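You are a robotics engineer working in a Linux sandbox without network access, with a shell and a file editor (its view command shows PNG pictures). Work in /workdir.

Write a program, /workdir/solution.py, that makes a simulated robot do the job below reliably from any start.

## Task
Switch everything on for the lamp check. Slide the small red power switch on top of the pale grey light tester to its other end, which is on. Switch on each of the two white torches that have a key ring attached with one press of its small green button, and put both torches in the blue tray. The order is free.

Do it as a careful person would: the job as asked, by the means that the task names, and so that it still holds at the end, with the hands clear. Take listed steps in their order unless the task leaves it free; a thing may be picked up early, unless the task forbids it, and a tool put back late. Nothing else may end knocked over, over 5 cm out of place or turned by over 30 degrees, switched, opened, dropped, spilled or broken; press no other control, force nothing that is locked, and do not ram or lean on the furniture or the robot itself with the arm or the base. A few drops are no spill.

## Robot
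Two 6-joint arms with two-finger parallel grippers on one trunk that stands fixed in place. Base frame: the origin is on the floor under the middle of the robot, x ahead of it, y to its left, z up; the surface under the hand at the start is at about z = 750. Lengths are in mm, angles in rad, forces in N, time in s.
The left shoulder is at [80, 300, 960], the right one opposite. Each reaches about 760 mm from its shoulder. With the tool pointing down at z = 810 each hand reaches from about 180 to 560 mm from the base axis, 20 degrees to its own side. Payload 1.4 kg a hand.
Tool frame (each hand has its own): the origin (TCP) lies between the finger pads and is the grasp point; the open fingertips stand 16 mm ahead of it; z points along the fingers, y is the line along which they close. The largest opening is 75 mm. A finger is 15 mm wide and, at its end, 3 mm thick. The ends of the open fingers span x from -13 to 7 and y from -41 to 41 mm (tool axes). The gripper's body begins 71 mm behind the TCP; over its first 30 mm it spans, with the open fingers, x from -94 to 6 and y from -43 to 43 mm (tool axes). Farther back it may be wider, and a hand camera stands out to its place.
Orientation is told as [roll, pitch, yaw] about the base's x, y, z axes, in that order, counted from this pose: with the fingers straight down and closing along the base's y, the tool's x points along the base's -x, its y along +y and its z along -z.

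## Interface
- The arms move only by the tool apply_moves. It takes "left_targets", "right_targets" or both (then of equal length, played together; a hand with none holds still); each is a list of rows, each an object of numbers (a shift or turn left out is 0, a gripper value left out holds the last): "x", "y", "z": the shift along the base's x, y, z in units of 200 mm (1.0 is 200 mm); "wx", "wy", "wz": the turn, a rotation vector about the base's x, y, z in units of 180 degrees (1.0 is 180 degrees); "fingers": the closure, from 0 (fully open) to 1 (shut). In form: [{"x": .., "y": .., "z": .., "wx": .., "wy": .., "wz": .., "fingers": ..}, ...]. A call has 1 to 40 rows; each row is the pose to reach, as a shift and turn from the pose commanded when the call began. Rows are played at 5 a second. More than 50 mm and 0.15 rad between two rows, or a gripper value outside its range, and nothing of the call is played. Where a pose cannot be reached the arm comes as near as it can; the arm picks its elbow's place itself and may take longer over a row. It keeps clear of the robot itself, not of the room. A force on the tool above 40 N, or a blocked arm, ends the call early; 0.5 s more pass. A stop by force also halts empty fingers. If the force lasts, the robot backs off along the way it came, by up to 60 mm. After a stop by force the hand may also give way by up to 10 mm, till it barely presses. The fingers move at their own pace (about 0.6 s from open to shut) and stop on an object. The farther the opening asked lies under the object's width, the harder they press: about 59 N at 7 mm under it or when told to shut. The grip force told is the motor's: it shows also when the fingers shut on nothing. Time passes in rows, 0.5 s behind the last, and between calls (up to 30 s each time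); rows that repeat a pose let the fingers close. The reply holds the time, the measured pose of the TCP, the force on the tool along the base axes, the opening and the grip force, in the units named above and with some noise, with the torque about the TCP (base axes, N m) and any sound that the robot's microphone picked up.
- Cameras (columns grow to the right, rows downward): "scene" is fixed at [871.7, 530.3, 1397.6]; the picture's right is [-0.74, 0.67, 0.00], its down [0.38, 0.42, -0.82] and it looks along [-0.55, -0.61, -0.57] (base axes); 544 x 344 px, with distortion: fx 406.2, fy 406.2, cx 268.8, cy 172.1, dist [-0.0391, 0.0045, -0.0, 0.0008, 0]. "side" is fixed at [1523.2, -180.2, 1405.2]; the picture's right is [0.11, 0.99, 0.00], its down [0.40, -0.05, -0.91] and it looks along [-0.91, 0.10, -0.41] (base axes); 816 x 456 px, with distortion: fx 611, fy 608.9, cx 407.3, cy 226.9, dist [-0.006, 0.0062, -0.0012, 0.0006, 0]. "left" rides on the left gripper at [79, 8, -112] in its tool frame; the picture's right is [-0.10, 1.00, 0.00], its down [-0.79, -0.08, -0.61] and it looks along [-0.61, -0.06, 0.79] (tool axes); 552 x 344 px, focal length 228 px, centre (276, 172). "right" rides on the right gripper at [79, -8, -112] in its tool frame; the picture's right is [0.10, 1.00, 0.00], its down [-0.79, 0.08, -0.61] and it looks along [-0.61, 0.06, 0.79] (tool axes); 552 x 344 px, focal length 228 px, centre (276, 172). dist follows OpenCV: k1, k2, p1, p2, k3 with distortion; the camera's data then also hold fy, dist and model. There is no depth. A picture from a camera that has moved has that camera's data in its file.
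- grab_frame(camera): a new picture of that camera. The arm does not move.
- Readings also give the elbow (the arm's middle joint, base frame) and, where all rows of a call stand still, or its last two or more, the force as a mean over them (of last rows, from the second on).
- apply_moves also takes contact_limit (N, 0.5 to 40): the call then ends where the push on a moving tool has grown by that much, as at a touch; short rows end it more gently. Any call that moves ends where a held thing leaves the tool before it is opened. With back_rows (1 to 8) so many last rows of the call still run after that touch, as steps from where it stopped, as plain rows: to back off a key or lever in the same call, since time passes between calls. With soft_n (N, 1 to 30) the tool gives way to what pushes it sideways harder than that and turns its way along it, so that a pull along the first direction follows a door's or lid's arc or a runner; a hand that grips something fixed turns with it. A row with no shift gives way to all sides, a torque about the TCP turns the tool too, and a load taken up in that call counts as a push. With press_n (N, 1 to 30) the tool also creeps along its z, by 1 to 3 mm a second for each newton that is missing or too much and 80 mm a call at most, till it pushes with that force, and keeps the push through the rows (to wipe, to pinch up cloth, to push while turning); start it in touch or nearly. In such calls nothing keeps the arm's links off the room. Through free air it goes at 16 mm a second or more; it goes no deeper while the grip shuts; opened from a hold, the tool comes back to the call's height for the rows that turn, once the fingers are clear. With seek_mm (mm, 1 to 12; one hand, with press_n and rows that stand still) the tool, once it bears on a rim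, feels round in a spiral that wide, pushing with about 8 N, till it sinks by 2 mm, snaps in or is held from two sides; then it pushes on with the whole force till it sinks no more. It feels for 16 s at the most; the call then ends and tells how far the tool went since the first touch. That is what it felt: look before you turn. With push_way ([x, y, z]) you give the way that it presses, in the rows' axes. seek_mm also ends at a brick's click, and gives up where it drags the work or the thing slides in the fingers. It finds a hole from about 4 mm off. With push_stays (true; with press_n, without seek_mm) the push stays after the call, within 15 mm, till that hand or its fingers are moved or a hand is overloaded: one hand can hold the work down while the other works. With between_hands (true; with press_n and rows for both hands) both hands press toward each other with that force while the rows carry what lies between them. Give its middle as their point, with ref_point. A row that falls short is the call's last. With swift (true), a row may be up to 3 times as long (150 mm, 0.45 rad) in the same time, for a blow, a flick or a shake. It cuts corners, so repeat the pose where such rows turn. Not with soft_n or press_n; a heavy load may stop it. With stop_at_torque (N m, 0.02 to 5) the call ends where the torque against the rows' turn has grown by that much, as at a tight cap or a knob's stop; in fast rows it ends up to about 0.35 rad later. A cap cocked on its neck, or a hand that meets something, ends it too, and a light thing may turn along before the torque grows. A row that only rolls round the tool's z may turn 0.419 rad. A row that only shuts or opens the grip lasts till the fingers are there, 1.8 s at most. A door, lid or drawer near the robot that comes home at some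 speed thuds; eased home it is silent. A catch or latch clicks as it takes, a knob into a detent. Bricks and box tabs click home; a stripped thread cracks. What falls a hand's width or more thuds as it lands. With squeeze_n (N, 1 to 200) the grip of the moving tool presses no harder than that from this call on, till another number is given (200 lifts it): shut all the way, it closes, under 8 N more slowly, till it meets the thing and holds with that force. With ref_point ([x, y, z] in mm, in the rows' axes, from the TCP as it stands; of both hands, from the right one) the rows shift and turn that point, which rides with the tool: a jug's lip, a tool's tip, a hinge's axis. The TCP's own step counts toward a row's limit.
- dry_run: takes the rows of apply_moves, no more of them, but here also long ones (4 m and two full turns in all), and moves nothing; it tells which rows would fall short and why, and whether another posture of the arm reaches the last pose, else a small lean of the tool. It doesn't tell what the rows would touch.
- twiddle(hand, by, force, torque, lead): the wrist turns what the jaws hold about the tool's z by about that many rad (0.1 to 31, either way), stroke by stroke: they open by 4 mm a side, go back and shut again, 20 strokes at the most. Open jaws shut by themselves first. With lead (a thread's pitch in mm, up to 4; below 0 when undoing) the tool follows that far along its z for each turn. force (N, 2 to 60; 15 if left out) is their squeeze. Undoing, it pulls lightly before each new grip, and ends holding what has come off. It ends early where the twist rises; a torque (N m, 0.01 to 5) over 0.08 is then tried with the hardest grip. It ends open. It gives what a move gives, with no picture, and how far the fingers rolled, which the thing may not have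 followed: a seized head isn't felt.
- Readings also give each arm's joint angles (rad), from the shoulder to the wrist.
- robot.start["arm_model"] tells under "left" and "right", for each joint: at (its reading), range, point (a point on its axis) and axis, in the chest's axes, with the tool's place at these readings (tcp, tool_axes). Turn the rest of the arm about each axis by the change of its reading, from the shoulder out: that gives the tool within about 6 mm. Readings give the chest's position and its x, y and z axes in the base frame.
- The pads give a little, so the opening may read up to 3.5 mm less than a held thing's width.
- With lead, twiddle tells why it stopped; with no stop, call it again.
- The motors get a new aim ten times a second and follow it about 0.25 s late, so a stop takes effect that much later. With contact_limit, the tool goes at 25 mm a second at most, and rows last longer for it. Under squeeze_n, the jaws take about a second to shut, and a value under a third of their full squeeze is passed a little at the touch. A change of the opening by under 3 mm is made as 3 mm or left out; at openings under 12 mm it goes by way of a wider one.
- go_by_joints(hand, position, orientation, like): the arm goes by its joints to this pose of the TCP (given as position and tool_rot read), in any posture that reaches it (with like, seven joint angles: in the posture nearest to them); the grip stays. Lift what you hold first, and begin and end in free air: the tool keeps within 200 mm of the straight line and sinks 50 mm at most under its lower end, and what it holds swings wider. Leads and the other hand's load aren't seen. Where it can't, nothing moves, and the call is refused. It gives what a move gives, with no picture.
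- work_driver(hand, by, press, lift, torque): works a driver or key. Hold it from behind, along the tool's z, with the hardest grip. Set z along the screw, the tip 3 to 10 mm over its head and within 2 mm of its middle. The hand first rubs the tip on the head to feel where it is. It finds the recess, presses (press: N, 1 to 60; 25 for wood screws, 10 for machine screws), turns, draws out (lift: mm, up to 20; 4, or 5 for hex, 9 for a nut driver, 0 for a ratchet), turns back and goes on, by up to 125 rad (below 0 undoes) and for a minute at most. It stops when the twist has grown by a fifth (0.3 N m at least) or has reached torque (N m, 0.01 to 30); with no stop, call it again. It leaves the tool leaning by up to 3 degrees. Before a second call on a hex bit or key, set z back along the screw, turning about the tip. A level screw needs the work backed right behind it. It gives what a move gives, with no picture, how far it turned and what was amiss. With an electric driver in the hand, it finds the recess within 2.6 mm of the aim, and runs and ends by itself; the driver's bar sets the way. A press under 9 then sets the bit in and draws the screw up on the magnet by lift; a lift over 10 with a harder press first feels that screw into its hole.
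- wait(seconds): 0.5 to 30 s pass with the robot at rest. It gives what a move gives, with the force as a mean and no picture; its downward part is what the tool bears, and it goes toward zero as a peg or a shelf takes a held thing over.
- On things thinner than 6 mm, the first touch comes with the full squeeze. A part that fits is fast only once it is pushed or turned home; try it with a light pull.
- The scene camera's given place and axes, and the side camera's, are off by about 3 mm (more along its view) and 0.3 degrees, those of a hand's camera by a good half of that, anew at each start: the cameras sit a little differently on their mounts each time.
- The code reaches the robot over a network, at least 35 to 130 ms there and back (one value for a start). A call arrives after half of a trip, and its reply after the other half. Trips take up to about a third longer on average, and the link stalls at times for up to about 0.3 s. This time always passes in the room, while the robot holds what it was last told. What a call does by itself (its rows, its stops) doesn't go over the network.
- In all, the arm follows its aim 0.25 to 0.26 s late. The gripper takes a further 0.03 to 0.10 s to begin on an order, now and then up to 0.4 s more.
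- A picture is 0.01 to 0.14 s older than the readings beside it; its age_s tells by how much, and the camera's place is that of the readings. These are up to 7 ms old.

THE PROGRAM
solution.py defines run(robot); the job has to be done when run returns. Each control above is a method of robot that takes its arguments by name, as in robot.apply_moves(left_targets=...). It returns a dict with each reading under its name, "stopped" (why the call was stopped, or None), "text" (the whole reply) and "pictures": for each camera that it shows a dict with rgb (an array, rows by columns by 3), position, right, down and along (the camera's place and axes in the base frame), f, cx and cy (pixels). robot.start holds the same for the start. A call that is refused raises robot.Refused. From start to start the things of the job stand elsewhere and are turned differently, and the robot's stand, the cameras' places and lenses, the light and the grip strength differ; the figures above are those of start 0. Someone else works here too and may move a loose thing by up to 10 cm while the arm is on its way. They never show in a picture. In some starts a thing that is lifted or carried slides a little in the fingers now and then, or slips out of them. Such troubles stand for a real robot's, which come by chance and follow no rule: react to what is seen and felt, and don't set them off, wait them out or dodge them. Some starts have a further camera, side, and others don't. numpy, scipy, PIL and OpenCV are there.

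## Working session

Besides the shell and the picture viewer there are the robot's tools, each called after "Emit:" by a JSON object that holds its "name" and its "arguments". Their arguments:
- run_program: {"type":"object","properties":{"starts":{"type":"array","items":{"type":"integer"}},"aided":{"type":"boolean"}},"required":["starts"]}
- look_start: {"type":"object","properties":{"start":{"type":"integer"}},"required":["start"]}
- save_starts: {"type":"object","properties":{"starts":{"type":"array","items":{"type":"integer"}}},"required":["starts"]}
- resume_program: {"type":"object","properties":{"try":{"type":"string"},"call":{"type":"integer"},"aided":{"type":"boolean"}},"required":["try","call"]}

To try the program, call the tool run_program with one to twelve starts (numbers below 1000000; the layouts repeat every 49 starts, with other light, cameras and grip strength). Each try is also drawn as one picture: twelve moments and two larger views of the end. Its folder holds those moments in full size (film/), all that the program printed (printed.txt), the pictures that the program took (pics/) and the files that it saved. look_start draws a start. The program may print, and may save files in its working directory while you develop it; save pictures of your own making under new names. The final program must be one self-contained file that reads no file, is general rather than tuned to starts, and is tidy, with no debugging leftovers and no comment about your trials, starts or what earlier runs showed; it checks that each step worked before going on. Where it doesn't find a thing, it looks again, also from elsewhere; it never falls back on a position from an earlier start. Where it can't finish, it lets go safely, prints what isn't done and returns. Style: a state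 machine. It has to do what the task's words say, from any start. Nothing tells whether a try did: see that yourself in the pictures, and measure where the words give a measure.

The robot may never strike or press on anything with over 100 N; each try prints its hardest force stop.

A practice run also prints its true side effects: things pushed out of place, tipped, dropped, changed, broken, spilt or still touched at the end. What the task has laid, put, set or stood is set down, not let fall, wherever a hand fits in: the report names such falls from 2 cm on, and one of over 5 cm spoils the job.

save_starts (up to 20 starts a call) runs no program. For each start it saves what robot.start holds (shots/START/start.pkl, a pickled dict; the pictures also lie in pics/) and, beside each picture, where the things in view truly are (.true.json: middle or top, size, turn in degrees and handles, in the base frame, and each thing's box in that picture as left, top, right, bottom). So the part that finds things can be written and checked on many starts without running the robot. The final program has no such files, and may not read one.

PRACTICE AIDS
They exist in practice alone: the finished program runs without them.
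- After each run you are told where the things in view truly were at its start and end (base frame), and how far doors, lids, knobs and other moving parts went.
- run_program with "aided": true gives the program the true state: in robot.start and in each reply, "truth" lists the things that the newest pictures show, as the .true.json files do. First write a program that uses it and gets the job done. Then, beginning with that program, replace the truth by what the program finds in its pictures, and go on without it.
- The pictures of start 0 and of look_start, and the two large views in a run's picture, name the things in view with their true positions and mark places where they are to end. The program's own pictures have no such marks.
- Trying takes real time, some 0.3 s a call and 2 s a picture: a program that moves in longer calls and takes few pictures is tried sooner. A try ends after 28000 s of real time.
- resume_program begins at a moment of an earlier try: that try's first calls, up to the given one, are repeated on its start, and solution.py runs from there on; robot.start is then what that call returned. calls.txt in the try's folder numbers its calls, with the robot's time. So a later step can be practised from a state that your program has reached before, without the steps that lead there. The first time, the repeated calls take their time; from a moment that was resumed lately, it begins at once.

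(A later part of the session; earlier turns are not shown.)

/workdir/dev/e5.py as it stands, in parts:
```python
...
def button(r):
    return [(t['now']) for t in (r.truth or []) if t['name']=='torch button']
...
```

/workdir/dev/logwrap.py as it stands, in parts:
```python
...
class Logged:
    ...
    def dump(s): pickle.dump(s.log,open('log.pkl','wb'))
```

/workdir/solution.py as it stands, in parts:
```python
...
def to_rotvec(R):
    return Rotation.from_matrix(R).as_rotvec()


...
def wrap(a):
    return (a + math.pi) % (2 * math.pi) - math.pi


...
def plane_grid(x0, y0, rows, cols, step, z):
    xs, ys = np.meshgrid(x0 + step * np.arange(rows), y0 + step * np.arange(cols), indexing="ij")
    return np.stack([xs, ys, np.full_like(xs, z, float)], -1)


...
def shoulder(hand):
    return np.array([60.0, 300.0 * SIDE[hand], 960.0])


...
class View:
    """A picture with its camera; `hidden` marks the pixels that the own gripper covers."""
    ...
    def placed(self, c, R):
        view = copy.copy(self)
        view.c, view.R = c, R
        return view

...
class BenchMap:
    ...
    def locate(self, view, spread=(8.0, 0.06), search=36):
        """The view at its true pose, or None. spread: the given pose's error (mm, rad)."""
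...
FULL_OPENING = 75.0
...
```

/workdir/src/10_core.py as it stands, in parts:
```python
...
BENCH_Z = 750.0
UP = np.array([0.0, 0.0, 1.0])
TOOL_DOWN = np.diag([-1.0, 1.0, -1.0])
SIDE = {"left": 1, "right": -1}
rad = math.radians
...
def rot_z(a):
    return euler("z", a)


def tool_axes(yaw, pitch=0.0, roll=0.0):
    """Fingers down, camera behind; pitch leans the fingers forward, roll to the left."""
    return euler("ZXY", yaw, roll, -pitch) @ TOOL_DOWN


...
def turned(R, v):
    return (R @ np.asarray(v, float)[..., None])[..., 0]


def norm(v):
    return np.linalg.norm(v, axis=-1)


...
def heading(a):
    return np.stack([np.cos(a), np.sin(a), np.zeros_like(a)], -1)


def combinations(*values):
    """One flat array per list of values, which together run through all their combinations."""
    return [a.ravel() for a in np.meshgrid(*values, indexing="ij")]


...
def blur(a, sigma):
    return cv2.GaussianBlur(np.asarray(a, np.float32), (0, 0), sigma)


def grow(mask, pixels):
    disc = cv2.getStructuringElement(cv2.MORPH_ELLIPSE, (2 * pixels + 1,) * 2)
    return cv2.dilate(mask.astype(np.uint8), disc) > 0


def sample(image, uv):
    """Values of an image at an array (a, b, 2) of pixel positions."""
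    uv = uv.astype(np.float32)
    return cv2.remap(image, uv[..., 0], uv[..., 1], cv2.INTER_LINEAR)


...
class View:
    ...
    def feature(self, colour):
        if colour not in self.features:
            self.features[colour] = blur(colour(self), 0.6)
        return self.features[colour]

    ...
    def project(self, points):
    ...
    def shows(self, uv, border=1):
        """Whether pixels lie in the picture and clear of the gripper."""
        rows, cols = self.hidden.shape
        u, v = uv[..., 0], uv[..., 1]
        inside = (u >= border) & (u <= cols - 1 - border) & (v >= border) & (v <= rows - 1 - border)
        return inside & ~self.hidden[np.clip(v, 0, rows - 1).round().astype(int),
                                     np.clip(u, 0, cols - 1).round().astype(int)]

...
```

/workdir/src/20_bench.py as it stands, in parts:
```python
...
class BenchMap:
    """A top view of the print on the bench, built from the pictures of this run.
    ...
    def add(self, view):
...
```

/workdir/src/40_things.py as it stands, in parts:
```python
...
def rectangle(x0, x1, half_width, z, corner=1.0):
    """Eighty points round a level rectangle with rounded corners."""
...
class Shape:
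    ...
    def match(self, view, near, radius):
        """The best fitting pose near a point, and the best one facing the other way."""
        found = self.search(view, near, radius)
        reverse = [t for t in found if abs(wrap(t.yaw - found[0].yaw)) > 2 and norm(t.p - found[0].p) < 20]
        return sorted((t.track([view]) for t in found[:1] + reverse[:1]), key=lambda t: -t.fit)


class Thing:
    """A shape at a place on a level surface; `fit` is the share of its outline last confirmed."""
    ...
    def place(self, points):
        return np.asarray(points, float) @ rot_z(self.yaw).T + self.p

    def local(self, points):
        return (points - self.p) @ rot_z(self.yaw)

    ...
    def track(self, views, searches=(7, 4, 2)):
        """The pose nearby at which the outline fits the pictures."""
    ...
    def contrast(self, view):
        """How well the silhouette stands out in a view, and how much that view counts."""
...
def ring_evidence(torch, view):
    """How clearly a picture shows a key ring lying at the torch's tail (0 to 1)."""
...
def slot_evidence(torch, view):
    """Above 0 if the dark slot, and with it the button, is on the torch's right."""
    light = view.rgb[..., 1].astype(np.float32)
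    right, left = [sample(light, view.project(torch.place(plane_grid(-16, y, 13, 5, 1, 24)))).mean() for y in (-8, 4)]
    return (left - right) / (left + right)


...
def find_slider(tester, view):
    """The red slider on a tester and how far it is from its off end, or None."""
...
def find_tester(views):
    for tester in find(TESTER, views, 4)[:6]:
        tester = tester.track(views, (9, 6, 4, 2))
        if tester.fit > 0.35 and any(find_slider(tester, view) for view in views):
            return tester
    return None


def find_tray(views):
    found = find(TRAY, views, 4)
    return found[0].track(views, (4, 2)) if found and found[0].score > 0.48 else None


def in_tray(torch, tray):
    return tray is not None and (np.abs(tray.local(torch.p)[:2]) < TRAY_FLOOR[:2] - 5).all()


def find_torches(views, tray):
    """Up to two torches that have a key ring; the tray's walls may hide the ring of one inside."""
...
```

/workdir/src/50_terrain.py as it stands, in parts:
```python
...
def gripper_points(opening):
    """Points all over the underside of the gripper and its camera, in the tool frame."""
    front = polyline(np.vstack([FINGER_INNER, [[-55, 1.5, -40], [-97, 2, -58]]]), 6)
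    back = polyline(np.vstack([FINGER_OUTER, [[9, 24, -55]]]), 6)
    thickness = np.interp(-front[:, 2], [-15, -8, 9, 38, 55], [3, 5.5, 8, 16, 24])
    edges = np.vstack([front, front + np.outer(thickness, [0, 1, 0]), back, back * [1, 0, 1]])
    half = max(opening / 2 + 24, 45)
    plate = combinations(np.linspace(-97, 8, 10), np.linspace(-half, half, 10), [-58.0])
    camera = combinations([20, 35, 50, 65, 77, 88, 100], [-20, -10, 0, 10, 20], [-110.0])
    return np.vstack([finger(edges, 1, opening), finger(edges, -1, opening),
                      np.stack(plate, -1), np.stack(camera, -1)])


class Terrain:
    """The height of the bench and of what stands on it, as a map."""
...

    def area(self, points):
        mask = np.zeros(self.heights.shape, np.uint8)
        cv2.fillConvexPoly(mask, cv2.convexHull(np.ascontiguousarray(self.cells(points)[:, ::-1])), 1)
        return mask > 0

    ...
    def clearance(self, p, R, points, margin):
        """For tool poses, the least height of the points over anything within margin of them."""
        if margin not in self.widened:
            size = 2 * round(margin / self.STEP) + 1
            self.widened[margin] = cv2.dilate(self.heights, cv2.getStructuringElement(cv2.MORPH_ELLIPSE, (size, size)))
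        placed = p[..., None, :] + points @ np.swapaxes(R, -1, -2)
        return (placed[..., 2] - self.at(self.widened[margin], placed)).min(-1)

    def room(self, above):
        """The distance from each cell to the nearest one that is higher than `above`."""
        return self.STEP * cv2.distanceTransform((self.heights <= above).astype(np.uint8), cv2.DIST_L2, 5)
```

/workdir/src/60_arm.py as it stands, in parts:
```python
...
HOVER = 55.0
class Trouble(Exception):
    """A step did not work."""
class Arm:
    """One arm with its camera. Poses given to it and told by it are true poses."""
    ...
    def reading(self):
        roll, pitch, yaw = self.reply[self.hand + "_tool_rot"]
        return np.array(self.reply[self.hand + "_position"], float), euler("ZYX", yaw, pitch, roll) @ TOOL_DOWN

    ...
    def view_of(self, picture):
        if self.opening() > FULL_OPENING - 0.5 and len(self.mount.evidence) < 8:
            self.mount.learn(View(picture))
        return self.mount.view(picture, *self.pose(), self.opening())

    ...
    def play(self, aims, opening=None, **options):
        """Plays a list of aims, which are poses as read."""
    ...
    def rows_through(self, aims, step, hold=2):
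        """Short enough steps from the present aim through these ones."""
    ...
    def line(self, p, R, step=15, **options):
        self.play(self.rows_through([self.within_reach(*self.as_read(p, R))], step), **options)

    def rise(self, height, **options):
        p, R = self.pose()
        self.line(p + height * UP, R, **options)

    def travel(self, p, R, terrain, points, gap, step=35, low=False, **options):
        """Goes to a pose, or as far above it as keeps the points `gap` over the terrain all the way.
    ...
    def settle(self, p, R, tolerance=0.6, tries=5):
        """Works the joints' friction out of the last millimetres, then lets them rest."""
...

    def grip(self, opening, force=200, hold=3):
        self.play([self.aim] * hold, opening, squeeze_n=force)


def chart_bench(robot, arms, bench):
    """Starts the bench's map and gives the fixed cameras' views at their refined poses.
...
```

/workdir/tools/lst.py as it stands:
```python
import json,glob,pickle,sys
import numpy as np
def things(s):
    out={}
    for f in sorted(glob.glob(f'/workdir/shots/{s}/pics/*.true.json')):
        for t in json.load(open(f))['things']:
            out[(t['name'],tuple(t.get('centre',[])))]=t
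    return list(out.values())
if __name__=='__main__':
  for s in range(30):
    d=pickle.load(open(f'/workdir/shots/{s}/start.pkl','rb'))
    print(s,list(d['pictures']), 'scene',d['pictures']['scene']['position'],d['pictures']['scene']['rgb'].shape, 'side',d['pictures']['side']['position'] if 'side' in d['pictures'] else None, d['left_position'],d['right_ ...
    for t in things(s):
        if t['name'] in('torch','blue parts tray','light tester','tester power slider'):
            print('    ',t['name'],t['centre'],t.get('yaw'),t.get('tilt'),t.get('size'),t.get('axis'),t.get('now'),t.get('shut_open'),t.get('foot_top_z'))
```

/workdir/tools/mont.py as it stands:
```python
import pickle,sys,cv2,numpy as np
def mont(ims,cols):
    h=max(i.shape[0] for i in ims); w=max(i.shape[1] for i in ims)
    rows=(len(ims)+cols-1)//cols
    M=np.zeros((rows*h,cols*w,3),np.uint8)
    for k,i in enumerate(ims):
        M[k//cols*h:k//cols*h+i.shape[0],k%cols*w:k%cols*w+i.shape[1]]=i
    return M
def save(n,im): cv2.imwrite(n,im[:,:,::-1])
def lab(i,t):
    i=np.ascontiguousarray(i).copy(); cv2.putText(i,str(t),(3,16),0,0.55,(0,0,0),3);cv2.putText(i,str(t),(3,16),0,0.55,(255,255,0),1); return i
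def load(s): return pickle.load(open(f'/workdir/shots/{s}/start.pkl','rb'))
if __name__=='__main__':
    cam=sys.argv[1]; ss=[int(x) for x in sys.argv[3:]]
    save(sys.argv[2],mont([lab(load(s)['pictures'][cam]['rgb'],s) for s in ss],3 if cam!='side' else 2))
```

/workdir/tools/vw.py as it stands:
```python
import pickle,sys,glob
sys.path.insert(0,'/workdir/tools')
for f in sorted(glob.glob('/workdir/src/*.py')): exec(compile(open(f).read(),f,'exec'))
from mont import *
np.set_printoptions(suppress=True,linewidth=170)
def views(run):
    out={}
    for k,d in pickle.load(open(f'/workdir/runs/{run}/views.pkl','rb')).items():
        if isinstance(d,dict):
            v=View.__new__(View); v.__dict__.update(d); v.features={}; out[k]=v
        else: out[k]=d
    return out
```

```bash
cd /workdir && python - <<'E'
s=open('src/50_terrain.py').read()
s=s.replace('''    """Points all over the underside of the gripper and its camera, in the tool frame."""''','''    """Points all over the fingers, and a little under the gripper's body and its camera, in the tool frame."""''')
s=s.replace("np.linspace(-half, half, 10), [-58.0])","np.linspace(-half, half, 10), [-55.0])").replace("[20, 35, 50, 65, 77, 88, 100], [-20, -10, 0, 10, 20], [-110.0])","[20, 35, 50, 65, 78, 91, 104], [-22, -11, 0, 11, 22], [-100.0])")
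a=s.index("    def area("); b=s.index("    def at(")
s=s[:a]+'''    def set_level(self, points, height=None):
        """Puts the area that the points span at this height; by default a little over the highest of them."""
        height = points[..., 2].max() + 5 if height is None else height
        cells = np.ascontiguousarray(self.cells(points).reshape(-1, 2)[:, ::-1])
        cv2.fillConvexPoly(self.heights, cv2.convexHull(cells), float(height))

'''+s[b:]
a=s.index("    def room(")
s=s[:a]+'''

class Scene:
    """What a survey found: the things of the job, the loose clutter and the bench's extent."""

    def __init__(self, views, bench):
        self.tester, self.tray = find_tester(views), find_tray(views)
        self.torches = [Torch(pose) for pose in find_torches(views, self.tray)]
        grid = Terrain.GRID + 4 * UP
        least = np.full(grid.shape[:2], 2.0)
        for view in views:
            uv = view.project(grid)
            least = np.where(view.shows(uv), np.minimum(least, sample(view.feature(paleness), uv)), least)
        self.clutter = Terrain(np.where(grow((least > 0.35) & (least < 2), 1), BENCH_Z + 18, BENCH_Z))
        for torch in self.torches:
            self.clutter.set_level(torch.pose.place(rectangle(-34, 34, 18, 0)), BENCH_Z)
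        for thing in filter(None, (self.tester, self.tray)):
            self.clutter.set_level(thing.place(thing.shape.rings * 1.03), BENCH_Z)
        ink = (bench.total / (bench.weight + 1e-6))[::2, ::2]
        self.printed = blur(ink * ink, 5) > 0.04 ** 2

    def terrain(self, without=None, clutter=True):
        terrain = Terrain(self.clutter.heights if clutter else Terrain.GRID[..., 2])
        if self.tray:
            terrain.set_level(self.tray.place(TRAY.rings))
            x, y, z = TRAY_FLOOR
            terrain.set_level(self.tray.place(rectangle(2 - x, x - 2, y - 2, 0)), BENCH_Z + z)
        for torch in self.torches:
            if torch is not without:
                terrain.set_level(torch.pose.place(torch.pose.shape.coarse))
        if self.tester and without is not self.tester:
            terrain.set_level(self.tester.place(TESTER.rings[:2]), BENCH_Z + 18)
            terrain.set_level(self.tester.place(TESTER.rings[2:]))
            terrain.set_level(self.tester.place(SLIDER.rings + SLIDER_OFF))
        return terrain

    def stations(self, torch):
        """Spots (x, y, z, yaw) on the free bench where a torch may be laid, and the room round each."""
        terrain = self.terrain(without=torch)
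        free = self.printed & (terrain.heights <= BENCH_Z)
        room = Terrain.STEP * cv2.distanceTransform(free.astype(np.uint8), cv2.DIST_L2, 5)
        spots = np.stack(combinations(np.arange(250, 600, 25), np.arange(-300, 301, 25), [BENCH_Z], SPOT_YAWS), -1)
        room = terrain.at(room, spots)
        return spots[room > 42], room[room > 42]

    def slots(self):
        """Spots in the two halves of the tray, and how far each leaves the ring from the walls."""
        x, y, z, yaw = combinations([-46, -36, 36, 46], [-22, 0, 22], [TRAY_FLOOR[2]], SPOT_YAWS)
        middles = np.stack([x, y, z], -1)
        room = (TRAY_FLOOR - np.abs(middles - 50 * heading(yaw)))[:, :2].min(1)
        return np.c_[self.tray.place(middles), yaw + self.tray.yaw], room


class Torch:
    def __init__(self, pose):
        self.pose, self.side, self.lit = pose, 1, False

    def spot(self):
        return np.r_[self.pose.p, self.pose.yaw]


SPOT_YAWS = np.radians(np.arange(0, 360, 15))


'''
open('src/50_terrain.py','w').write(s)
E
cat > src/70_plan.py <<'E'
# ---------------------------------------------------------------- choosing how to take and where to put

PAD = np.array([-4.0, 0.0, 7.0])
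NO_WAY = -9.0


class Holds:
    """Tool poses in a thing's frame, each with its opening and with a cost for being less sure."""

    def __init__(self, p, R, opening, cost):
        self.p, self.R = p, R
        self.opening, self.cost = np.broadcast_to(opening, p.shape[:-1]), np.broadcast_to(cost, p.shape[:-1])

    def __getitem__(self, index):
        return Holds(self.p[index], self.R[index], self.opening[index], self.cost[index])

    def at(self, spots):
        """The tool poses for things at these spots (x, y, z, yaw)."""
        Z = rot_z(spots[..., 3])
        return spots[..., :3] + turned(Z, self.p), Z @ self.R

    def on(self, thing):
        return self.at(np.r_[thing.p, thing.yaw])


def pinches(middle, opening, floor, skews=(0,), rolls=(0, -10, 10, -18, 18, -25, 25)):
    """Holds across a thing's x axis with the pads at `middle` and the fingertips just over `floor`."""
    way, skew, pitch, roll = np.radians(combinations([0, 180], skews, [-15, 0, 10, 20, 27, 33, 38], rolls))
    R = tool_axes(way + skew, pitch, roll)
    opening = opening + 16 * np.abs(skew) - 14 * np.abs(roll)
    p = middle - turned(R, PAD)
    lowest = p[:, 2] + (R[:, 2] @ gripper_points(0).T).min(1) - opening / 2 * np.abs(R[:, 2, 1])
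    p[:, 2] += np.maximum(floor * (1 - 1.8 * np.abs(roll)) - lowest, 0)
    return Holds(p, R, opening, 0.1 * np.abs(pitch - 0.1) + 0.5 * np.abs(roll) + 0.4 * np.abs(skew))


def grasps(side):
    """Holds on the torch's body. A skewed one turns the finger on the button's side away from the button."""
    return pinches([-12, 0, TORCH_AXIS], 50, 3.5, skews=-side * np.array([0, 15, 30]))


def presses(side):
    """Holds at which closing the fingers pushes the button in, with the torch's other flank as the backing."""
    pitch = np.radians([0, 8, 15])
    p = np.stack([8.7 - 11 * np.tan(pitch), np.full(3, 1.0 * side), np.full(3, 24.0)], -1)
    return Holds(p, tool_axes(rad(8) * side, pitch), 48.0, 0.3 * pitch)


PLAIN_GRASPS = pinches([-12, 0, TORCH_AXIS], 50, 3.5, rolls=[0])
SLIDER_GRASPS = pinches([0, 0, 5], 34, 1.5, rolls=(0, -10, 10))


class Planner:
    """Rates holds and spots for one thing by the joints' margin and the room round the hand."""

    def __init__(self, scene, arms, thing):
        self.scene, self.arms = scene, arms
        self.solid, self.cluttered = scene.terrain(thing, clutter=False), scene.terrain(thing)

    def rate(self, arm, holds, spots, load=np.zeros((0, 3)), bonus=0.0, most=200):
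        """A score for each pairing of holds and spots; the room is worked out for the best ones only."""
        p, R = holds.at(spots)
        ease = arm.ease(p, R)
        score = np.where(ease > 0.01, ease - holds.cost + bonus, NO_WAY).ravel()
        order = np.argsort(-score)
        score[order[most:]] = NO_WAY
        openings = np.broadcast_to(holds.opening, ease.shape).ravel()
        best = order[:most][score[order[:most]] > NO_WAY]
        for opening in np.unique(openings[best]):
            some = best[openings[best] == opening]
            pose = p.reshape(-1, 3)[some], R.reshape(-1, 3, 3)[some], np.vstack([gripper_points(opening), load])
            score[some] -= 0.12 * (self.cluttered.clearance(*pose, 3) < -3)
            score[some] -= sum(0.08 * (self.solid.clearance(*pose, margin) < -3) for margin in (9, 15))
            score[some[self.solid.clearance(*pose, 3) < -3]] = NO_WAY
        return score.reshape(ease.shape)

    def ranked(self, holds, spot):
        """The usable (score, arm, hold) at a spot, best first."""
        options = [(score, arm, holds[i]) for arm in self.arms
                   for i, score in enumerate(self.rate(arm, holds, spot)) if score > NO_WAY]
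        return sorted(options, key=lambda option: -option[0])


class TorchPlanner(Planner):
    """Finds a torch's next step: a press, a move to the tray, or a move to a better spot on the bench."""

    def __init__(self, scene, arms, torch):
        super().__init__(scene, arms, torch)
        self.torch = torch
        self.slots, ring_room = scene.slots()
        self.slot_bonus = 0.6 + 0.004 * np.minimum(ring_room, 12)
        self.stations, room = scene.stations(torch)
        worth = np.max([self.onward(arm) for arm in arms], 0)
        if not torch.lit:
            worth = np.minimum(worth, np.max([self.reach(arm, presses(torch.side)).max(1) for arm in arms], 0))
        way = norm(self.stations[:, :3] - torch.pose.p)
        self.station_bonus = np.where(worth > 0.02, 1.5 * worth, -1) + 0.005 * np.minimum(room, 90) - 0.0002 * way - 0.9

    def reach(self, arm, holds):
        return arm.ease(*holds.at(self.stations[:, None])) - holds.cost

    def onward(self, arm):
        """For each station, how easily this arm takes a torch from there to the tray."""
        into_tray = [self.rate(arm, PLAIN_GRASPS[i], self.slots, most=100).max() for i in range(len(PLAIN_GRASPS.p))]
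        return np.minimum(self.reach(arm, PLAIN_GRASPS), np.where(np.array(into_tray) > NO_WAY, 0.3, NO_WAY)).max(1, initial=NO_WAY)

    def destination(self, arm, hold):
        """The best (score, spot) for the torch, held like this."""
        load = (self.torch.pose.shape.coarse[::2, ::2].reshape(-1, 3) - hold.p) @ hold.R
        choices = [(self.stations, self.station_bonus)] + [(self.slots, self.slot_bonus)] * self.torch.lit
        spots, bonus = (np.concatenate(parts) for parts in zip(*choices))
        scores = self.rate(arm, hold, spots, load, bonus, most=120)
        return (scores.max(), spots[scores.argmax()]) if len(spots) else (NO_WAY, None)

    def press(self):
        options = [] if self.torch.lit or in_tray(self.torch.pose, self.scene.tray) else \
            self.ranked(presses(self.torch.side), self.torch.spot())
        return options[0][1:] if options and options[0][0] > -0.05 else None

    def grasp(self):
        options = self.ranked(grasps(self.torch.side), self.torch.spot())
        options = [option for arm in self.arms for option in [o for o in options if o[1] is arm][:14]]
        totals = [score + self.destination(arm, hold)[0] for score, arm, hold in options]
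        return options[np.argmax(totals)][1:] if options and max(totals) > NO_WAY / 2 else None


E
cat > /tmp/a.py <<'E'
exec(open('tools/vw.py').read())
from lst import things
import time
class Rb: pass
def desc(h):
    y,r,p=Rotation.from_matrix(h.R@TOOL_DOWN).as_euler('ZXY',degrees=True); return f'y{y:.0f} p{-p:.0f} r{r:.0f} o{h.opening:.0f}'
for s in (0,2,3,8,11,12,17,21,23,27):
    V=views(f'013_start{s}'); vs=[v for v in V.values() if getattr(v,'located',True)]
    b=BenchMap()
    for v in vs: b.add(v)
    r=Rb(); r.start=load(s); arms=[Arm(r,h,b) for h in SIDE]
    sc=Scene(vs,b); pickle.dump(None,open('/tmp/x','wb'))
    sl=Thing(SLIDER,sc.tester.place(SLIDER_OFF),sc.tester.yaw)
    o=Planner(sc,arms,sc.tester).ranked(SLIDER_GRASPS,np.r_[sl.p,sl.yaw])[0]; print(s,'slider',round(o[0],2),o[1].hand,desc(o[2]),'tray',sc.tray.p[:2].round())
    for t in sc.torches:
        log=[f'{t.pose.p[:2].round()} {math.degrees(t.pose.yaw):.0f}']; t0=time.time()
        for n in range(6):
            if t.lit and in_tray(t.pose,sc.tray): break
            P=TorchPlanner(sc,arms,t); o=P.press()
            if o: log.append(f'press {o[0].hand} {desc(o[1])} e{o[0].ease(*o[1].on(t.pose)):.2f}'); t.lit=True; continue
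            o=P.grasp()
            if not o: log.append('NONE'); break
            e=o[0].ease(*o[1].on(t.pose)); sco,sp=P.destination(*o); t.pose=Thing(t.pose.shape,sp[:3],sp[3])
            log.append(f'move {o[0].hand} {desc(o[1])} e{e:.2f} -> {sp[:3].round()} {math.degrees(sp[3]):.0f} s{sco:.2f}')
        print('   ',' | '.join(log),round(time.time()-t0,1))
E
python /tmp/a.py
```

```text
0 slider 0.28 left y-0 p20 r0 o34 tray [ 382. -272.]
    [424.  75.] 154 | move left y180 p10 r0 o50 e0.30 -> [375.  25. 750.] 135 s0.27 | press right y8 p-0 r0 o48 e0.30 | move right y-0 p10 r0 o50 e0.30 -> [ 361. -301.  753.] 279 s0.94 1.1
    [644.  38.] 317 | move left y-0 p38 r0 o50 e0.17 -> [ 475. -100.  750.] 285 s0.19 | press right y8 p-0 r0 o48 e0.29 | move right y180 p10 r0 o50 e0.30 -> [ 403. -243.  753.] 129 s0.86 0.9
2 slider 0.28 left y-0 p20 r0 o34 tray [ 497. -300.]
    [ 650. -105.] 250 | move right y180 p33 r-18 o46 e0.24 -> [ 475. -125.  750.] 285 s0.05 | press right y8 p-0 r0 o48 e0.30 | move right y180 p10 r0 o50 e0.30 -> [ 461. -300.  753.] 180 s0.94 0.9
    [510.  -7.] 293 | move left y-0 p20 r0 o50 e0.30 -> [450. -75. 750.] 285 s0.25 | press right y8 p-0 r0 o48 e0.30 | move right y180 p20 r0 o50 e0.30 -> [ 533. -278.  753.] 465 s0.84 1.1
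3 slider 0.28 left y-0 p20 r0 o34 tray [ 498. -248.]
    [464.  30.] 226 | press left y8 p-0 r0 o48 e0.18 | move right y180 p20 r0 o50 e0.30 -> [ 462. -255.  753.] 192 s0.92 0.6
    [588.  15.] 231 | move right y180 p38 r0 o50 e0.20 -> [400.  25. 750.] 225 s0.19 | press left y8 p-0 r0 o48 e0.30 | move right y180 p20 r0 o50 e0.30 -> [ 528. -219.  753.] 477 s0.84 1.0
8 slider 0.29 left y-0 p10 r0 o34 tray [ 443. -115.]
    [386.  82.] 64 | press right y8 p15 r0 o48 e0.30 | move right y-0 p10 r0 o50 e0.30 -> [ 479. -118.  753.] 310 s0.94 0.6
    [520. 101.] 258 | press left y8 p15 r0 o48 e0.21 | move left y-0 p20 r0 o50 e0.21 -> [ 407. -111.  753.] 265 s0.84 0.6
11 slider 0.26 left y-0 p27 r0 o34 tray [ 479. -300.]
    [627. 109.] -1 | move left y-0 p38 r10 o48 e0.30 -> [400.  50. 750.] 15 s0.10 | press left y8 p-0 r0 o48 e0.30 | move right y-0 p10 r0 o50 e0.30 -> [ 510. -282.  753.] 329 s0.94 0.8
    [530.  45.] 226 | move right y180 p33 r0 o50 e0.30 -> [425.  25. 750.] 225 s0.22 | press left y8 p-0 r0 o48 e0.30 | move right y180 p10 r0 o50 e0.30 -> [ 447. -317.  753.] 209 s0.94 1.0
12 slider 0.29 left y-0 p10 r0 o34 tray [ 437. -306.]
    [337.  23.] 61 | press right y8 p8 r0 o48 e0.30 | move right y-0 p10 r0 o50 e0.30 -> [ 457. -336.  753.] 274 s0.94 0.6
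    [ 474. -109.] 188 | move right y180 p10 r0 o50 e0.30 -> [400. -50. 750.] 300 s0.26 | press right y8 p-0 r0 o48 e0.30 | move right y180 p10 r0 o50 e0.30 -> [ 435. -264.  753.] 124 s0.86 1.1
17 slider 0.28 left y-0 p20 r0 o34 tray [ 426. -326.]
    [460.  50.] 196 | move left y180 p10 r0 o50 e0.30 -> [400.  50. 750.] 225 s0.27 | press left y8 p-0 r0 o48 e0.30 | move right y180 p10 r0 o50 e0.30 -> [ 448. -354.  753.] 232 s0.94 1.1
    [599. 149.] 294 | move left y-0 p20 r10 o48 e0.30 -> [400.  75. 750.] 15 s0.13 | press left y8 p-0 r0 o48 e0.30 | move right y-0 p20 r0 o50 e0.30 -> [ 405. -297.  753.] 412 s0.92 1.0
21 slider 0.26 left y-0 p27 r0 o34 tray [417. -96.]
    [508. 105.] 281 | press left y8 p15 r0 o48 e0.30 | move left y-0 p20 r0 o50 e0.30 -> [424. -61. 753.] 365 s0.92 0.7
    [647. 215.] 63 | move left y-0 p38 r-18 o46 e0.30 -> [425. 100. 750.] 0 s0.03 | press left y8 p-0 r0 o48 e0.30 | move left y-0 p20 r0 o50 e0.30 -> [ 411. -132.  753.] 290 s0.92 1.0
23 slider 0.29 left y-0 p10 r0 o34 tray [ 297. -145.]
    [364.  42.] 248 | press left y8 p-0 r0 o48 e0.30 | move left y-0 p10 r0 o50 e0.30 -> [ 265. -160.  753.] 295 s0.94 0.8
    [555. 148.] 152 | move left y180 p20 r0 o50 e0.30 -> [475. 125. 750.] 240 s0.19 | press left y8 p-0 r0 o48 e0.30 | move left y180 p20 r0 o50 e0.30 -> [ 330. -129.  753.] 85 s0.92 1.2
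27 slider 0.29 left y-0 p10 r0 o34 tray [ 587. -217.]
    [337.  80.] 214 | press left y8 p-0 r0 o48 e0.29 | move right y180 p20 r0 o50 e0.30 -> [ 553. -230.  753.] 201 s0.92 0.6
    [433. 202.] 59 | press left y8 p8 r0 o48 e0.30 | move left y-0 p10 r0 o50 e0.30 -> [400.  75. 750.] 15 s0.26 | move right y-0 p27 r0 o50 e0.30 -> [ 612. -184.  753.] 381 s0.83 0.9
```

```bash
cd /workdir && cat > src/80_job.py <<'E'
# ---------------------------------------------------------------- the job

# Places to look from, for the left hand and mirrored for the right: x, y, z, yaw and pitch in degrees.
LOOKOUTS = [[(375, 120, 915, -15, 4), (505, 130, 910, -15, 14)],
            [(340, 260, 900, 0, 0), (480, 290, 915, 0, 12), (450, 60, 900, -35, 12)],
            [(330, 60, 900, -60, 5), (440, 190, 900, 35, 8), (560, 120, 880, -20, 22)]]
TORCH_SQUEEZE, SLIDER_SQUEEZE = 22, 30
# Opening and squeeze for the first press and for further ones if that did not switch.
PRESS_STROKES = [(27.8, 6), (27.3, 6.5), (26.8, 7.5), (26.0, 9)]
MOST_TROUBLES, MOST_STATES = 10, 200


def glow(arm, view):
    """How much a lit torch between the fingers brightens their inner faces; about 1 for an unlit one."""
    light, view = view.rgb.astype(np.float32).mean(2), view.placed(arm.mount.c, arm.mount.R)

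    def brightness(x, z):
        patch = plane_grid(x - 3, z - 3, 7, 7, 1, arm.opening() / 2)[..., [0, 2, 1]]
        return sum(np.median(sample(light, view.project(patch * [1, sign, 1]))) for sign in (-1, 1))

    return brightness(1, -14) / max(brightness(-22, -28), 1)


class Job:
    """A state machine: each state is a method that does one step, checks it and returns the next state."""

    def __init__(self, robot):
        self.robot, self.bench = robot, BenchMap()
        self.arms = [Arm(robot, hand, self.bench) for hand in SIDE]
        self.fixed = chart_bench(robot, self.arms, self.bench)
        self.scene = Scene([self.bench.locate(arm.view_of(robot.start["pictures"][arm.hand])) for arm in self.arms]
                           + list(self.fixed.values()), self.bench)
        self.arm = self.torch = self.hold = self.lifted_at = None
        self.switched = self.confirmed = False
        self.troubles, self.pushes = [], 0

    def run(self):
        state = self.survey
        for _ in range(MOST_STATES):
            try:
                print(f'[{max(a.reply["time"] for a in self.arms):.0f}]', state.__name__) #DEV
                state = state()
            except (Trouble, self.robot.Refused) as trouble:
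                print("Trouble:", trouble)
                self.troubles.append(trouble)
                state = self.recover if len(self.troubles) <= 2 * MOST_TROUBLES else None
            if state is None:
                break
        print("Not done: " + "; ".join(self.undone()) if self.undone() else "Done.")

    def undone(self):
        torches = self.scene.torches
        counts = (("not found", 2 - len(torches)), ("not switched on", sum(not torch.lit for torch in torches)),
                  ("not in the tray", sum(not in_tray(torch.pose, self.scene.tray) for torch in torches)))
        return ["the tester is not switched on"] * (not self.switched) + \
            [f"{count} of the torches {fault}" for fault, count in counts if count]

    # ------------------------------------------------------------ helpers

    def go(self, arm, p, R):
        """Takes an empty hand to a pose, or above it, after the other one has left the work area."""
        if arm is not self.arm:
            self.park()
        self.arm = arm
        arm.travel(p, R, self.scene.terrain(), gripper_points(FULL_OPENING), 40)
        if arm.opening() < FULL_OPENING - 2:
            arm.grip(FULL_OPENING)

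    def park(self):
        if self.arm:
            self.go(self.arm, *self.arm.home)
        self.arm = None

    def back_off(self, distance=30):
        p, R = self.arm.pose()
        self.arm.line(p - distance * R[:, 2], R, step=8)

    def sight(self, torch, view, search=0):
        """Updates a torch's pose from a picture."""
        pose = torch.pose.track([view])
        if search and (pose.fit < 0.8 or pose.contrast(view)[0] < 0.4):
            pose = max([pose] + pose.shape.match(view, torch.pose.p, search), key=lambda t: t.fit * t.contrast(view)[0])
        print('   sight', pose.p.round(1), round(math.degrees(wrap(pose.yaw)), 1), 'fit', round(pose.fit, 2), 'contrast', round(pose.contrast(view)[0], 2), 'ring', round(ring_evidence(pose, view), 2), 'slot', round(slot_evidence(pose, view), 2), 'glow', round(glow(self.arm, view), 2), view.located, len(self.robot.log) - 1) #DEV
        if pose.fit < 0.5 or pose.contrast(view)[0] < 0.2:
            raise Trouble("the torch is not where it was")
        torch.pose = pose

    def align(self, target, refresh, tolerance):
        """Brings the hand down into its hold on a thing, which `refresh` finds anew in each picture."""
        arm, hold = self.arm, self.hold
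        p, R = hold.on(target)
        arm.line(p - 28 * R[:, 2], R, opening=hold.opening, squeeze_n=200)
        arm.settle(p - 28 * R[:, 2], R, 2.0, 2)
        target = refresh(arm.look())
        if norm(hold.on(target)[0] - p) > 4:
            p, R = hold.on(target)
            arm.settle(p - 28 * R[:, 2], R, 2.0, 2)
        for _ in range(5):
            arm.settle(*hold.on(target))
            view = arm.look()
            target = refresh(view)
            miss = target.local(arm.pose()[0]) - hold.p
            print('   miss', miss.round(1), np.degrees(to_rotvec(arm.pose()[1] @ hold.on(target)[1].T)).round(1)) #DEV
            if (np.abs(miss) < tolerance).all() and norm(to_rotvec(arm.pose()[1] @ hold.on(target)[1].T)) < 0.08:
                return view
        raise Trouble("the hand did not get into its place")

    def refresh_torch(self, view):
        self.sight(self.torch, view)
        return self.torch.pose

    # ------------------------------------------------------------ states

    def survey(self):
        """Looks over the bench, from further places if something is missing."""
        views, known = [], self.scene.torches
        for lookouts in LOOKOUTS:
            for arm in sorted(self.arms, key=lambda arm: arm is not self.arm):
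                side = SIDE[arm.hand]
                poses = [(np.array([x, y * side, z], float), tool_axes(rad(yaw * side), rad(pitch)))
                         for x, y, z, yaw, pitch in lookouts]
                for p, R in poses + self.tray_lookout(arm):
                    self.go(arm, p, R)
                    views.append(arm.look())
            self.park()
            views = [view for view in views if view.located]
            fixed = [View(self.robot.grab_frame(camera=name)["pictures"][name]).placed(view.c, view.R)
                     for name, view in self.fixed.items()]
            self.scene = Scene(views + fixed, self.bench)
            self.robot.note('survey', views + fixed) #DEV
            if self.scene.tester and self.scene.tray and len(self.scene.torches) == 2:
                break
        self.scene.inherit(known)
        print('   ', [(t.p.round(1), round(math.degrees(wrap(t.yaw)), 1)) for t in [self.scene.tester, self.scene.tray] + [t.pose for t in self.scene.torches] if t], [t.lit for t in self.scene.torches]) #DEV
        self.confirmed = True
        return self.choose

    def tray_lookout(self, arm):
        """A pose that looks down into the tray, if it is on this arm's side."""
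        tray = self.scene.tray
        if tray is None or (tray.p[1] > 0) != (arm.hand == "left"):
            return []
        way = tray.p - shoulder(arm.hand)
        yaw = math.atan2(way[1], way[0])
        return [(tray.p - 30 * heading(yaw) + 150 * UP, tool_axes(yaw, rad(6)))]

    def choose(self):
        if not self.switched and self.scene.tester and self.pushes < 6:
            return self.slide
        waiting = [torch for torch in self.scene.torches if not (torch.lit and in_tray(torch.pose, self.scene.tray))]
        waiting.sort(key=lambda torch: (not torch.lit, torch is not self.torch, norm(torch.pose.p[:2])))
        for torch in waiting:
            planner = TorchPlanner(self.scene, self.arms, torch)
            for plan, state in ((planner.press, self.press), (planner.grasp, self.pick)):
                step = plan()
                if step:
                    self.torch, self.confirmed = torch, False
                    return self.approach(*step, state)
        return self.finish if self.confirmed else self.survey

    def approach(self, arm, hold, state):
        """Hovers over the torch and checks that it lies as the plan assumed."""
        torch, expected, self.hold = self.torch, self.torch.pose, hold
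        p, R = hold.on(expected)
        print('   plan', state.__name__, arm.hand, Rotation.from_matrix(hold.R @ TOOL_DOWN).as_euler('ZXY', degrees=True).round() * [1, 1, -1], 'ease', arm.ease(p, R).round(2)) #DEV
        self.go(arm, p - 28 * R[:, 2] + 30 * UP, R)
        view = arm.look()
        self.sight(torch, view, search=30)
        if slot_evidence(torch.pose, view) * torch.side < -0.1:
            torch.turn_over()
            return self.choose
        moved = norm(torch.pose.p - expected.p) > 6 or abs(wrap(torch.pose.yaw - expected.yaw)) > 0.15
        return self.choose if moved or arm.ease(*hold.on(torch.pose)) < 0 else state

    def slide(self):
        """Pinches the tester's switch and pushes it to its far end."""
        scene = self.scene
        self.pushes += 1
        self.confirmed = False
        options = Planner(scene, self.arms, scene.tester).ranked(
            SLIDER_GRASPS, np.r_[scene.tester.place(SLIDER_OFF + [SLIDER_TRAVEL / 2, 0, 0]), scene.tester.yaw])
        if not options:
            raise Trouble("the tester's switch is out of reach")
        _, arm, self.hold = options[0]

        def refresh(view):
            tester = scene.tester.track([view])
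            slider = tester.fit > 0.35 and find_slider(tester, view)
            print('   tester', tester.p.round(1), round(math.degrees(tester.yaw), 1), round(tester.fit, 2), slider and (slider.p.round(1), round(slider.travel, 1), round(slider.fit, 2)), view.located, len(self.robot.log) - 1) #DEV
            if not slider:
                raise Trouble("the tester is not where it was")
            scene.tester = tester
            return slider

        p, R = self.hold.on(Thing(SLIDER, scene.tester.place(SLIDER_OFF), scene.tester.yaw))
        self.go(arm, p + HOVER * UP, R)
        slider = refresh(arm.look())
        if slider.travel < SLIDER_TRAVEL - 1 or self.pushes == 1:
            slider = refresh(self.align(slider, refresh, [2.5, 4, 1.6]))
            arm.grip(0, SLIDER_SQUEEZE, hold=6)
            if not 6 < arm.opening() < 15:
                raise Trouble("the fingers missed the tester's switch")
            arm.push(heading(slider.yaw), SLIDER_TRAVEL - max(slider.travel, 0) + 1 + self.pushes, 25 + 8 * self.pushes)
            arm.grip(self.hold.opening)
            self.back_off()
            self.go(arm, p + HOVER * UP, R)
            slider = refresh(arm.look())
        self.switched = slider.travel > SLIDER_TRAVEL - 1
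        return self.choose

    def press(self):
        """Presses the torch's button once and checks by its glow that it is lit."""
        arm, torch = self.arm, self.torch
        before = glow(arm, self.align(torch.pose, self.refresh_torch, [1.9, 2.0, 2.0]))
        torch.lit = before > 2.3
        if not torch.lit:
            arm.grip(*PRESS_STROKES[min(torch.misses, len(PRESS_STROKES) - 1)], hold=8)
            print('   pressed', arm.opening(), arm.reply[arm.hand + '_finger_force']) #DEV
            arm.grip(self.hold.opening, hold=4)
            view = arm.look()
            torch.lit = glow(arm, view) > 1.4 * before
            torch.misses += not torch.lit
            self.sight(torch, view, search=15)
        self.back_off()
        if torch.misses > 6:
            raise Trouble("the torch does not light")
        return self.choose

    def pick(self):
        arm, torch = self.arm, self.torch
        self.align(torch.pose, self.refresh_torch, [3.5, 4.0, 2.0])
        arm.grip(0, TORCH_SQUEEZE, hold=6)
        print('   gripped', arm.opening(), arm.reply[arm.hand + '_finger_force']) #DEV
        if not 24 < arm.opening() < self.hold.opening - 4:
            raise Trouble("the fingers did not close on the torch")
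        held = torch.pose.track([arm.look()])
        torch.pose = held if held.fit > 0.5 else torch.pose
        p, R = self.lifted_at = arm.pose()
        self.hold = Holds(torch.pose.local(p), rot_z(-torch.pose.yaw) @ R, self.hold.opening, 0.0)
        return self.carry

    def carry(self):
        """Carries the torch low over the bench to its next spot and checks that this is still free."""
        arm, torch, scene = self.arm, self.torch, self.scene
        score, spot = TorchPlanner(scene, self.arms, torch).destination(arm, self.hold)
        if score <= NO_WAY:
            raise Trouble("there is no place for the torch")
        print('   to', spot[:3].round(1), round(math.degrees(wrap(spot[3]))), round(score, 2)) #DEV
        self.spot = Thing(torch.pose.shape, spot[:3], spot[3])
        self.move_load(*self.hold.on(self.spot))
        view = arm.look()
        if in_tray(self.spot, scene.tray):
            tray = scene.tray.track([view], (12, 6, 3))
            print('   tray', tray.p.round(1), round(math.degrees(wrap(tray.yaw)), 1), round(tray.fit, 2), tray.contrast(view), view.located, len(self.robot.log) - 1) #DEV
        return self.set_down

    def move_load(self, p, R):
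        arm, hold = self.arm, self.hold
        load = (self.torch.pose.shape.coarse.reshape(-1, 3) - hold.p) @ hold.R
        arm.travel(p, R, self.scene.terrain(self.torch), np.vstack([gripper_points(32), load]), 14, step=20, low=True)
        if arm.opening() < 20:
            raise Trouble("the torch slipped out")

    def lower_and_release(self, p, R):
        arm = self.arm
        arm.settle(np.r_[p[:2], arm.pose()[0][2]], R, 2.0, 2)
        arm.line(p + 8 * UP, R, step=8)
        arm.settle(p - UP, R, 1.5, 2)
        arm.grip(self.hold.opening, hold=4)
        self.lifted_at = None

    def set_down(self):
        self.lower_and_release(*self.hold.on(self.spot))
        self.torch.pose = self.spot
        self.sight(self.torch, self.arm.look(), search=20)
        self.back_off(25)
        return self.choose

    def recover(self):
        """Gets the hand clear, with a torch still in it laid back first."""
        arm, lifted_at, self.lifted_at = self.arm, self.lifted_at, None
        if arm:
            if lifted_at and arm.opening() > 20:
                self.move_load(*lifted_at)
                self.lower_and_release(*lifted_at)
            elif lifted_at:
                self.torch.pose.p[:2] = arm.pose()[0][:2]
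            arm.grip(max(arm.opening(), 50))
            arm.rise(40)
        return self.survey if len(self.troubles) < MOST_TROUBLES else self.finish

    def finish(self):
        self.park()


def run(robot):
    Job(robot).run()
E
python - <<'E'
s=open('/workdir/src/60_arm.py').read()
s=s.replace('''    def grip(self''','''    def push(self, way, distance, most_lead):
        """Pushes along a level direction till the hand has gone that far or its aim leads by `most_lead`."""
        start, R = self.reading()
        aim = self.aim[0]
        while True:
            gone = self.reading()[0] - start
            print('   push', (gone @ way).round(1), (gone - (gone @ way) * way).round(1), 'lead', ((aim - start - gone) @ way).round(1), self.reply[self.hand + '_ft_force']) #DEV
            if gone @ way >= distance or (aim - start - gone) @ way >= most_lead:
                break
            aim = aim + 3 * way - 0.7 * (gone - (gone @ way) * way)
            self.play(self.rows_through([(aim, self.aim[1])], 3, hold=1))
        self.play(self.rows_through([self.reading()], 8, hold=1))

    def grip(self''')
open('/workdir/src/60_arm.py','w').write(s)
s=open('/workdir/src/50_terrain.py').read()
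s=s.replace('''        self.tester, self.tray = find_tester''','''        views = [view for view in views if view]
        self.tester, self.tray = find_tester''')
s=s.replace('''    def terrain(self''','''    def inherit(self, known):
        """Carries over what was known of each torch from the nearest one of an earlier survey."""
        pairs = sorted(((new, old) for new in self.torches for old in known),
                       key=lambda pair: norm(pair[0].pose.p - pair[1].pose.p))
        while pairs:
            new, old = pairs[0]
            new.lit, new.misses = old.lit, old.misses
            pairs = [pair for pair in pairs if pair[0] is not new and pair[1] is not old]

    def terrain(self''')
s=s.replace('''        self.pose, self.side, self.lit = pose, 1, False
''','''        self.pose, self.side, self.lit, self.misses = pose, 1, False, 0

    def turn_over(self):
        self.side = -self.side
        self.pose = Thing(TORCH[self.side], self.pose.p, self.pose.yaw)
''')
open('/workdir/src/50_terrain.py','w').write(s)
E
cat > dev/main.py <<'E'

import pickle,sys,traceback
np.set_printoptions(suppress=True,linewidth=170,legacy='1.25')
class Logged:
    def __init__(s,r): s.r=r; s.start=r.start; s.Refused=r.Refused; s.log=[('start',{},r.start)]; s.notes=[]
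    def note(s,n,vs): s.notes.append((n,len(s.log)-1,[{k:x for k,x in v.__dict__.items() if k!='features'} for v in vs]))
    def __getattr__(s,n):
        def f(**k):
            o=getattr(s.r,n)(**k); s.log.append((n,k,o))
            x=[l for l in o.get('text','').split('\n') if not l.startswith(('time','left_','right_','chest','taken','left joints allow','right joints allow'))]
            if x: print('   >>',len(s.log)-1,n,x)
            return o
        return f
_look=Arm.look
def look(self):
    v=_look(self); self.robot.note(self.hand,[v]); self.robot.notes[-1][2][0].update(opening=self.opening(),tool=self.pose(),mount=self.mount.c); return v
Arm.look=look
def run(robot):
    r=Logged(robot); so=sys.stdout; sys.stdout=open('dbg.txt','w')
    try:
        Job(r).run()
    except Exception:
        traceback.print_exc(file=sys.stdout); traceback.print_exc(file=so,limit=-2)
    finally:
        sys.stdout.close(); sys.stdout=so
        pickle.dump(r.notes,open('notes.pkl','wb'))
        pickle.dump([(n,k,{a:b for a,b in o.items() if a!='pictures'}) for n,k,o in r.log],open('log.pkl','wb'))
        print(*[l.strip()[:150] for l in open('dbg.txt') if l.startswith(('Trouble','Not done','Done'))],sep='\n')
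E
cat > mk.sh <<'E'
#!/bin/sh
# dev build: sources with their #DEV lines, plus logging
cat /workdir/src/*.py /workdir/dev/main.py > /workdir/solution.py && python -c "exec(open('/workdir/solution.py').read())"
E
chmod +x mk.sh && ./mk.sh; df -h /workdir | tail -1
```

```text
/dev/vda        252G  2.4G   79G   3% /
```

Emit:
{"name": "run_program", "arguments": {"starts": [8]}}

```text
start 8: the program ran to its end; ended at 246 s after 177 calls; force stops 0; side effects: none; picture: runs/014_start8/film.png
truly, at the start (base frame, mm): tester power slider middle [497.0, 271.0, 817.0], slid to 0.0 (shut 0.0, open 10.0); torch middle [386.0, 82.0, 762.0], turned 64.0 degrees; blue parts tray middle [444.0, -115.0, 770.0], turned 85.0 degrees; torch middle [519.0, 100.0, 762.0], turned -103.0 degrees; light tester middle [440.0, 300.0, 781.0], turned -90.0 degrees; mating upper half middle [620.0, 188.0, 757.0], turned 41.0 degrees; index card middle [560.0, -520.0, 751.0], turned 90.0 degrees; lower shell middle [635.0, 149.0, 757.0], turned 71.0 degrees; hair tie middle [717.0, -312.0, 811.0], turned 90.0 degrees; press ram middle [640.0, 520.0, 910.0], slid to -0.0 (shut 0.0, open 52.0); tuck box lid middle [720.0, -320.0, 804.0], turned to -0.0 degrees (shut 0.0, open 150.0); press lever middle [589.0, 562.0, 1002.0], turned to -0.0 degrees (shut 0.0, open 100.0); tuck box middle [717.0, -320.0, 777.0], turned 90.0 degrees; microfibre cloth middle [348.0, -613.0, 753.0], its own corners [[456.0, -715.0, 753.0], [451.0, -511.0, 753.0], [245.0, -515.0, 753.0], [250.0, -719.0, 754.0]], 100% lying open; light module middle [634.0, 89.0, 757.0], turned -131.0 degrees; mating upper half middle [699.0, 185.0, 755.0], turned 161.0 degrees
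truly, at the end (base frame, mm): tester power slider middle [529.0, 267.0, 817.0], slid to 8.3 (shut 0.0, open 10.0); torch middle [385.0, 82.0, 762.0], turned 62.0 degrees; blue parts tray middle [444.0, -115.0, 770.0], turned 85.0 degrees; torch button middle [508.0, 96.0, 764.0], slid to -0.0 (shut 0.0, open 1.0); torch middle [519.0, 100.0, 762.0], turned -103.0 degrees; light tester middle [463.0, 294.0, 781.0], turned -88.0 degrees; light module middle [634.0, 89.0, 757.0], turned -131.0 degrees; light module middle [631.0, 30.0, 755.0], turned -96.0 degrees; mating upper half middle [620.0, 188.0, 757.0], turned 41.0 degrees; lower shell middle [635.0, 149.0, 757.0], turned 71.0 degrees; light module middle [666.0, 73.0, 757.0], turned -106.0 degrees; light module middle [673.0, 45.0, 757.0], turned 59.0 degrees; light module middle [670.0, -9.0, 755.0], turned -80.0 degrees; mating upper half middle [680.0, 143.0, 757.0], turned -166.0 degrees; mating upper half middle [691.0, 113.0, 759.0], turned 112.0 degrees; press ram middle [640.0, 520.0, 910.0], slid to -0.0 (shut 0.0, open 52.0)
truly, parts that move: tester power slider slides from 0 (shut) to 10 (open) mm: 0 at the start, 0 to 8.3 on the way, 8.3 at the end; press ram slides from 0 (shut) to 52 (open) mm: -0 at the start, -0 to -0 on the way, -0 at the end; tuck box lid turns from 0 (shut) to 150 (open) degrees: -0 at the start, -0 to -0 on the way, -0 at the end; press lever turns from 0 (shut) to 100 (open) degrees: -0 at the start, -0 to -0 on the way, -0 at the end; torch button slides from 0 (shut) to 1 (open) mm: -0 at the start, -0 to -0 on the way, -0 at the end
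Traceback (most recent call last):
  File "solution.py", line 1080, in grasp
    totals = [score + self.destination(arm, hold)[0] for score, arm, hold in options]
                      ~~~~~~~~~~~~~~~~^^^^^^^^^^^
  File "solution.py", line 1067, in destination
    choices = [(self.stations, self.station_bonus)] + [(self.slots, self.slot_bonus)] * self.torch.lit
                                                      ~~~~~~~~~~~~~~~~~~~~~~~~~~~~~~~~^~~~~~~~~~~~~~~~
TypeError: can't multiply sequence by non-int of type 'numpy.bool'
```

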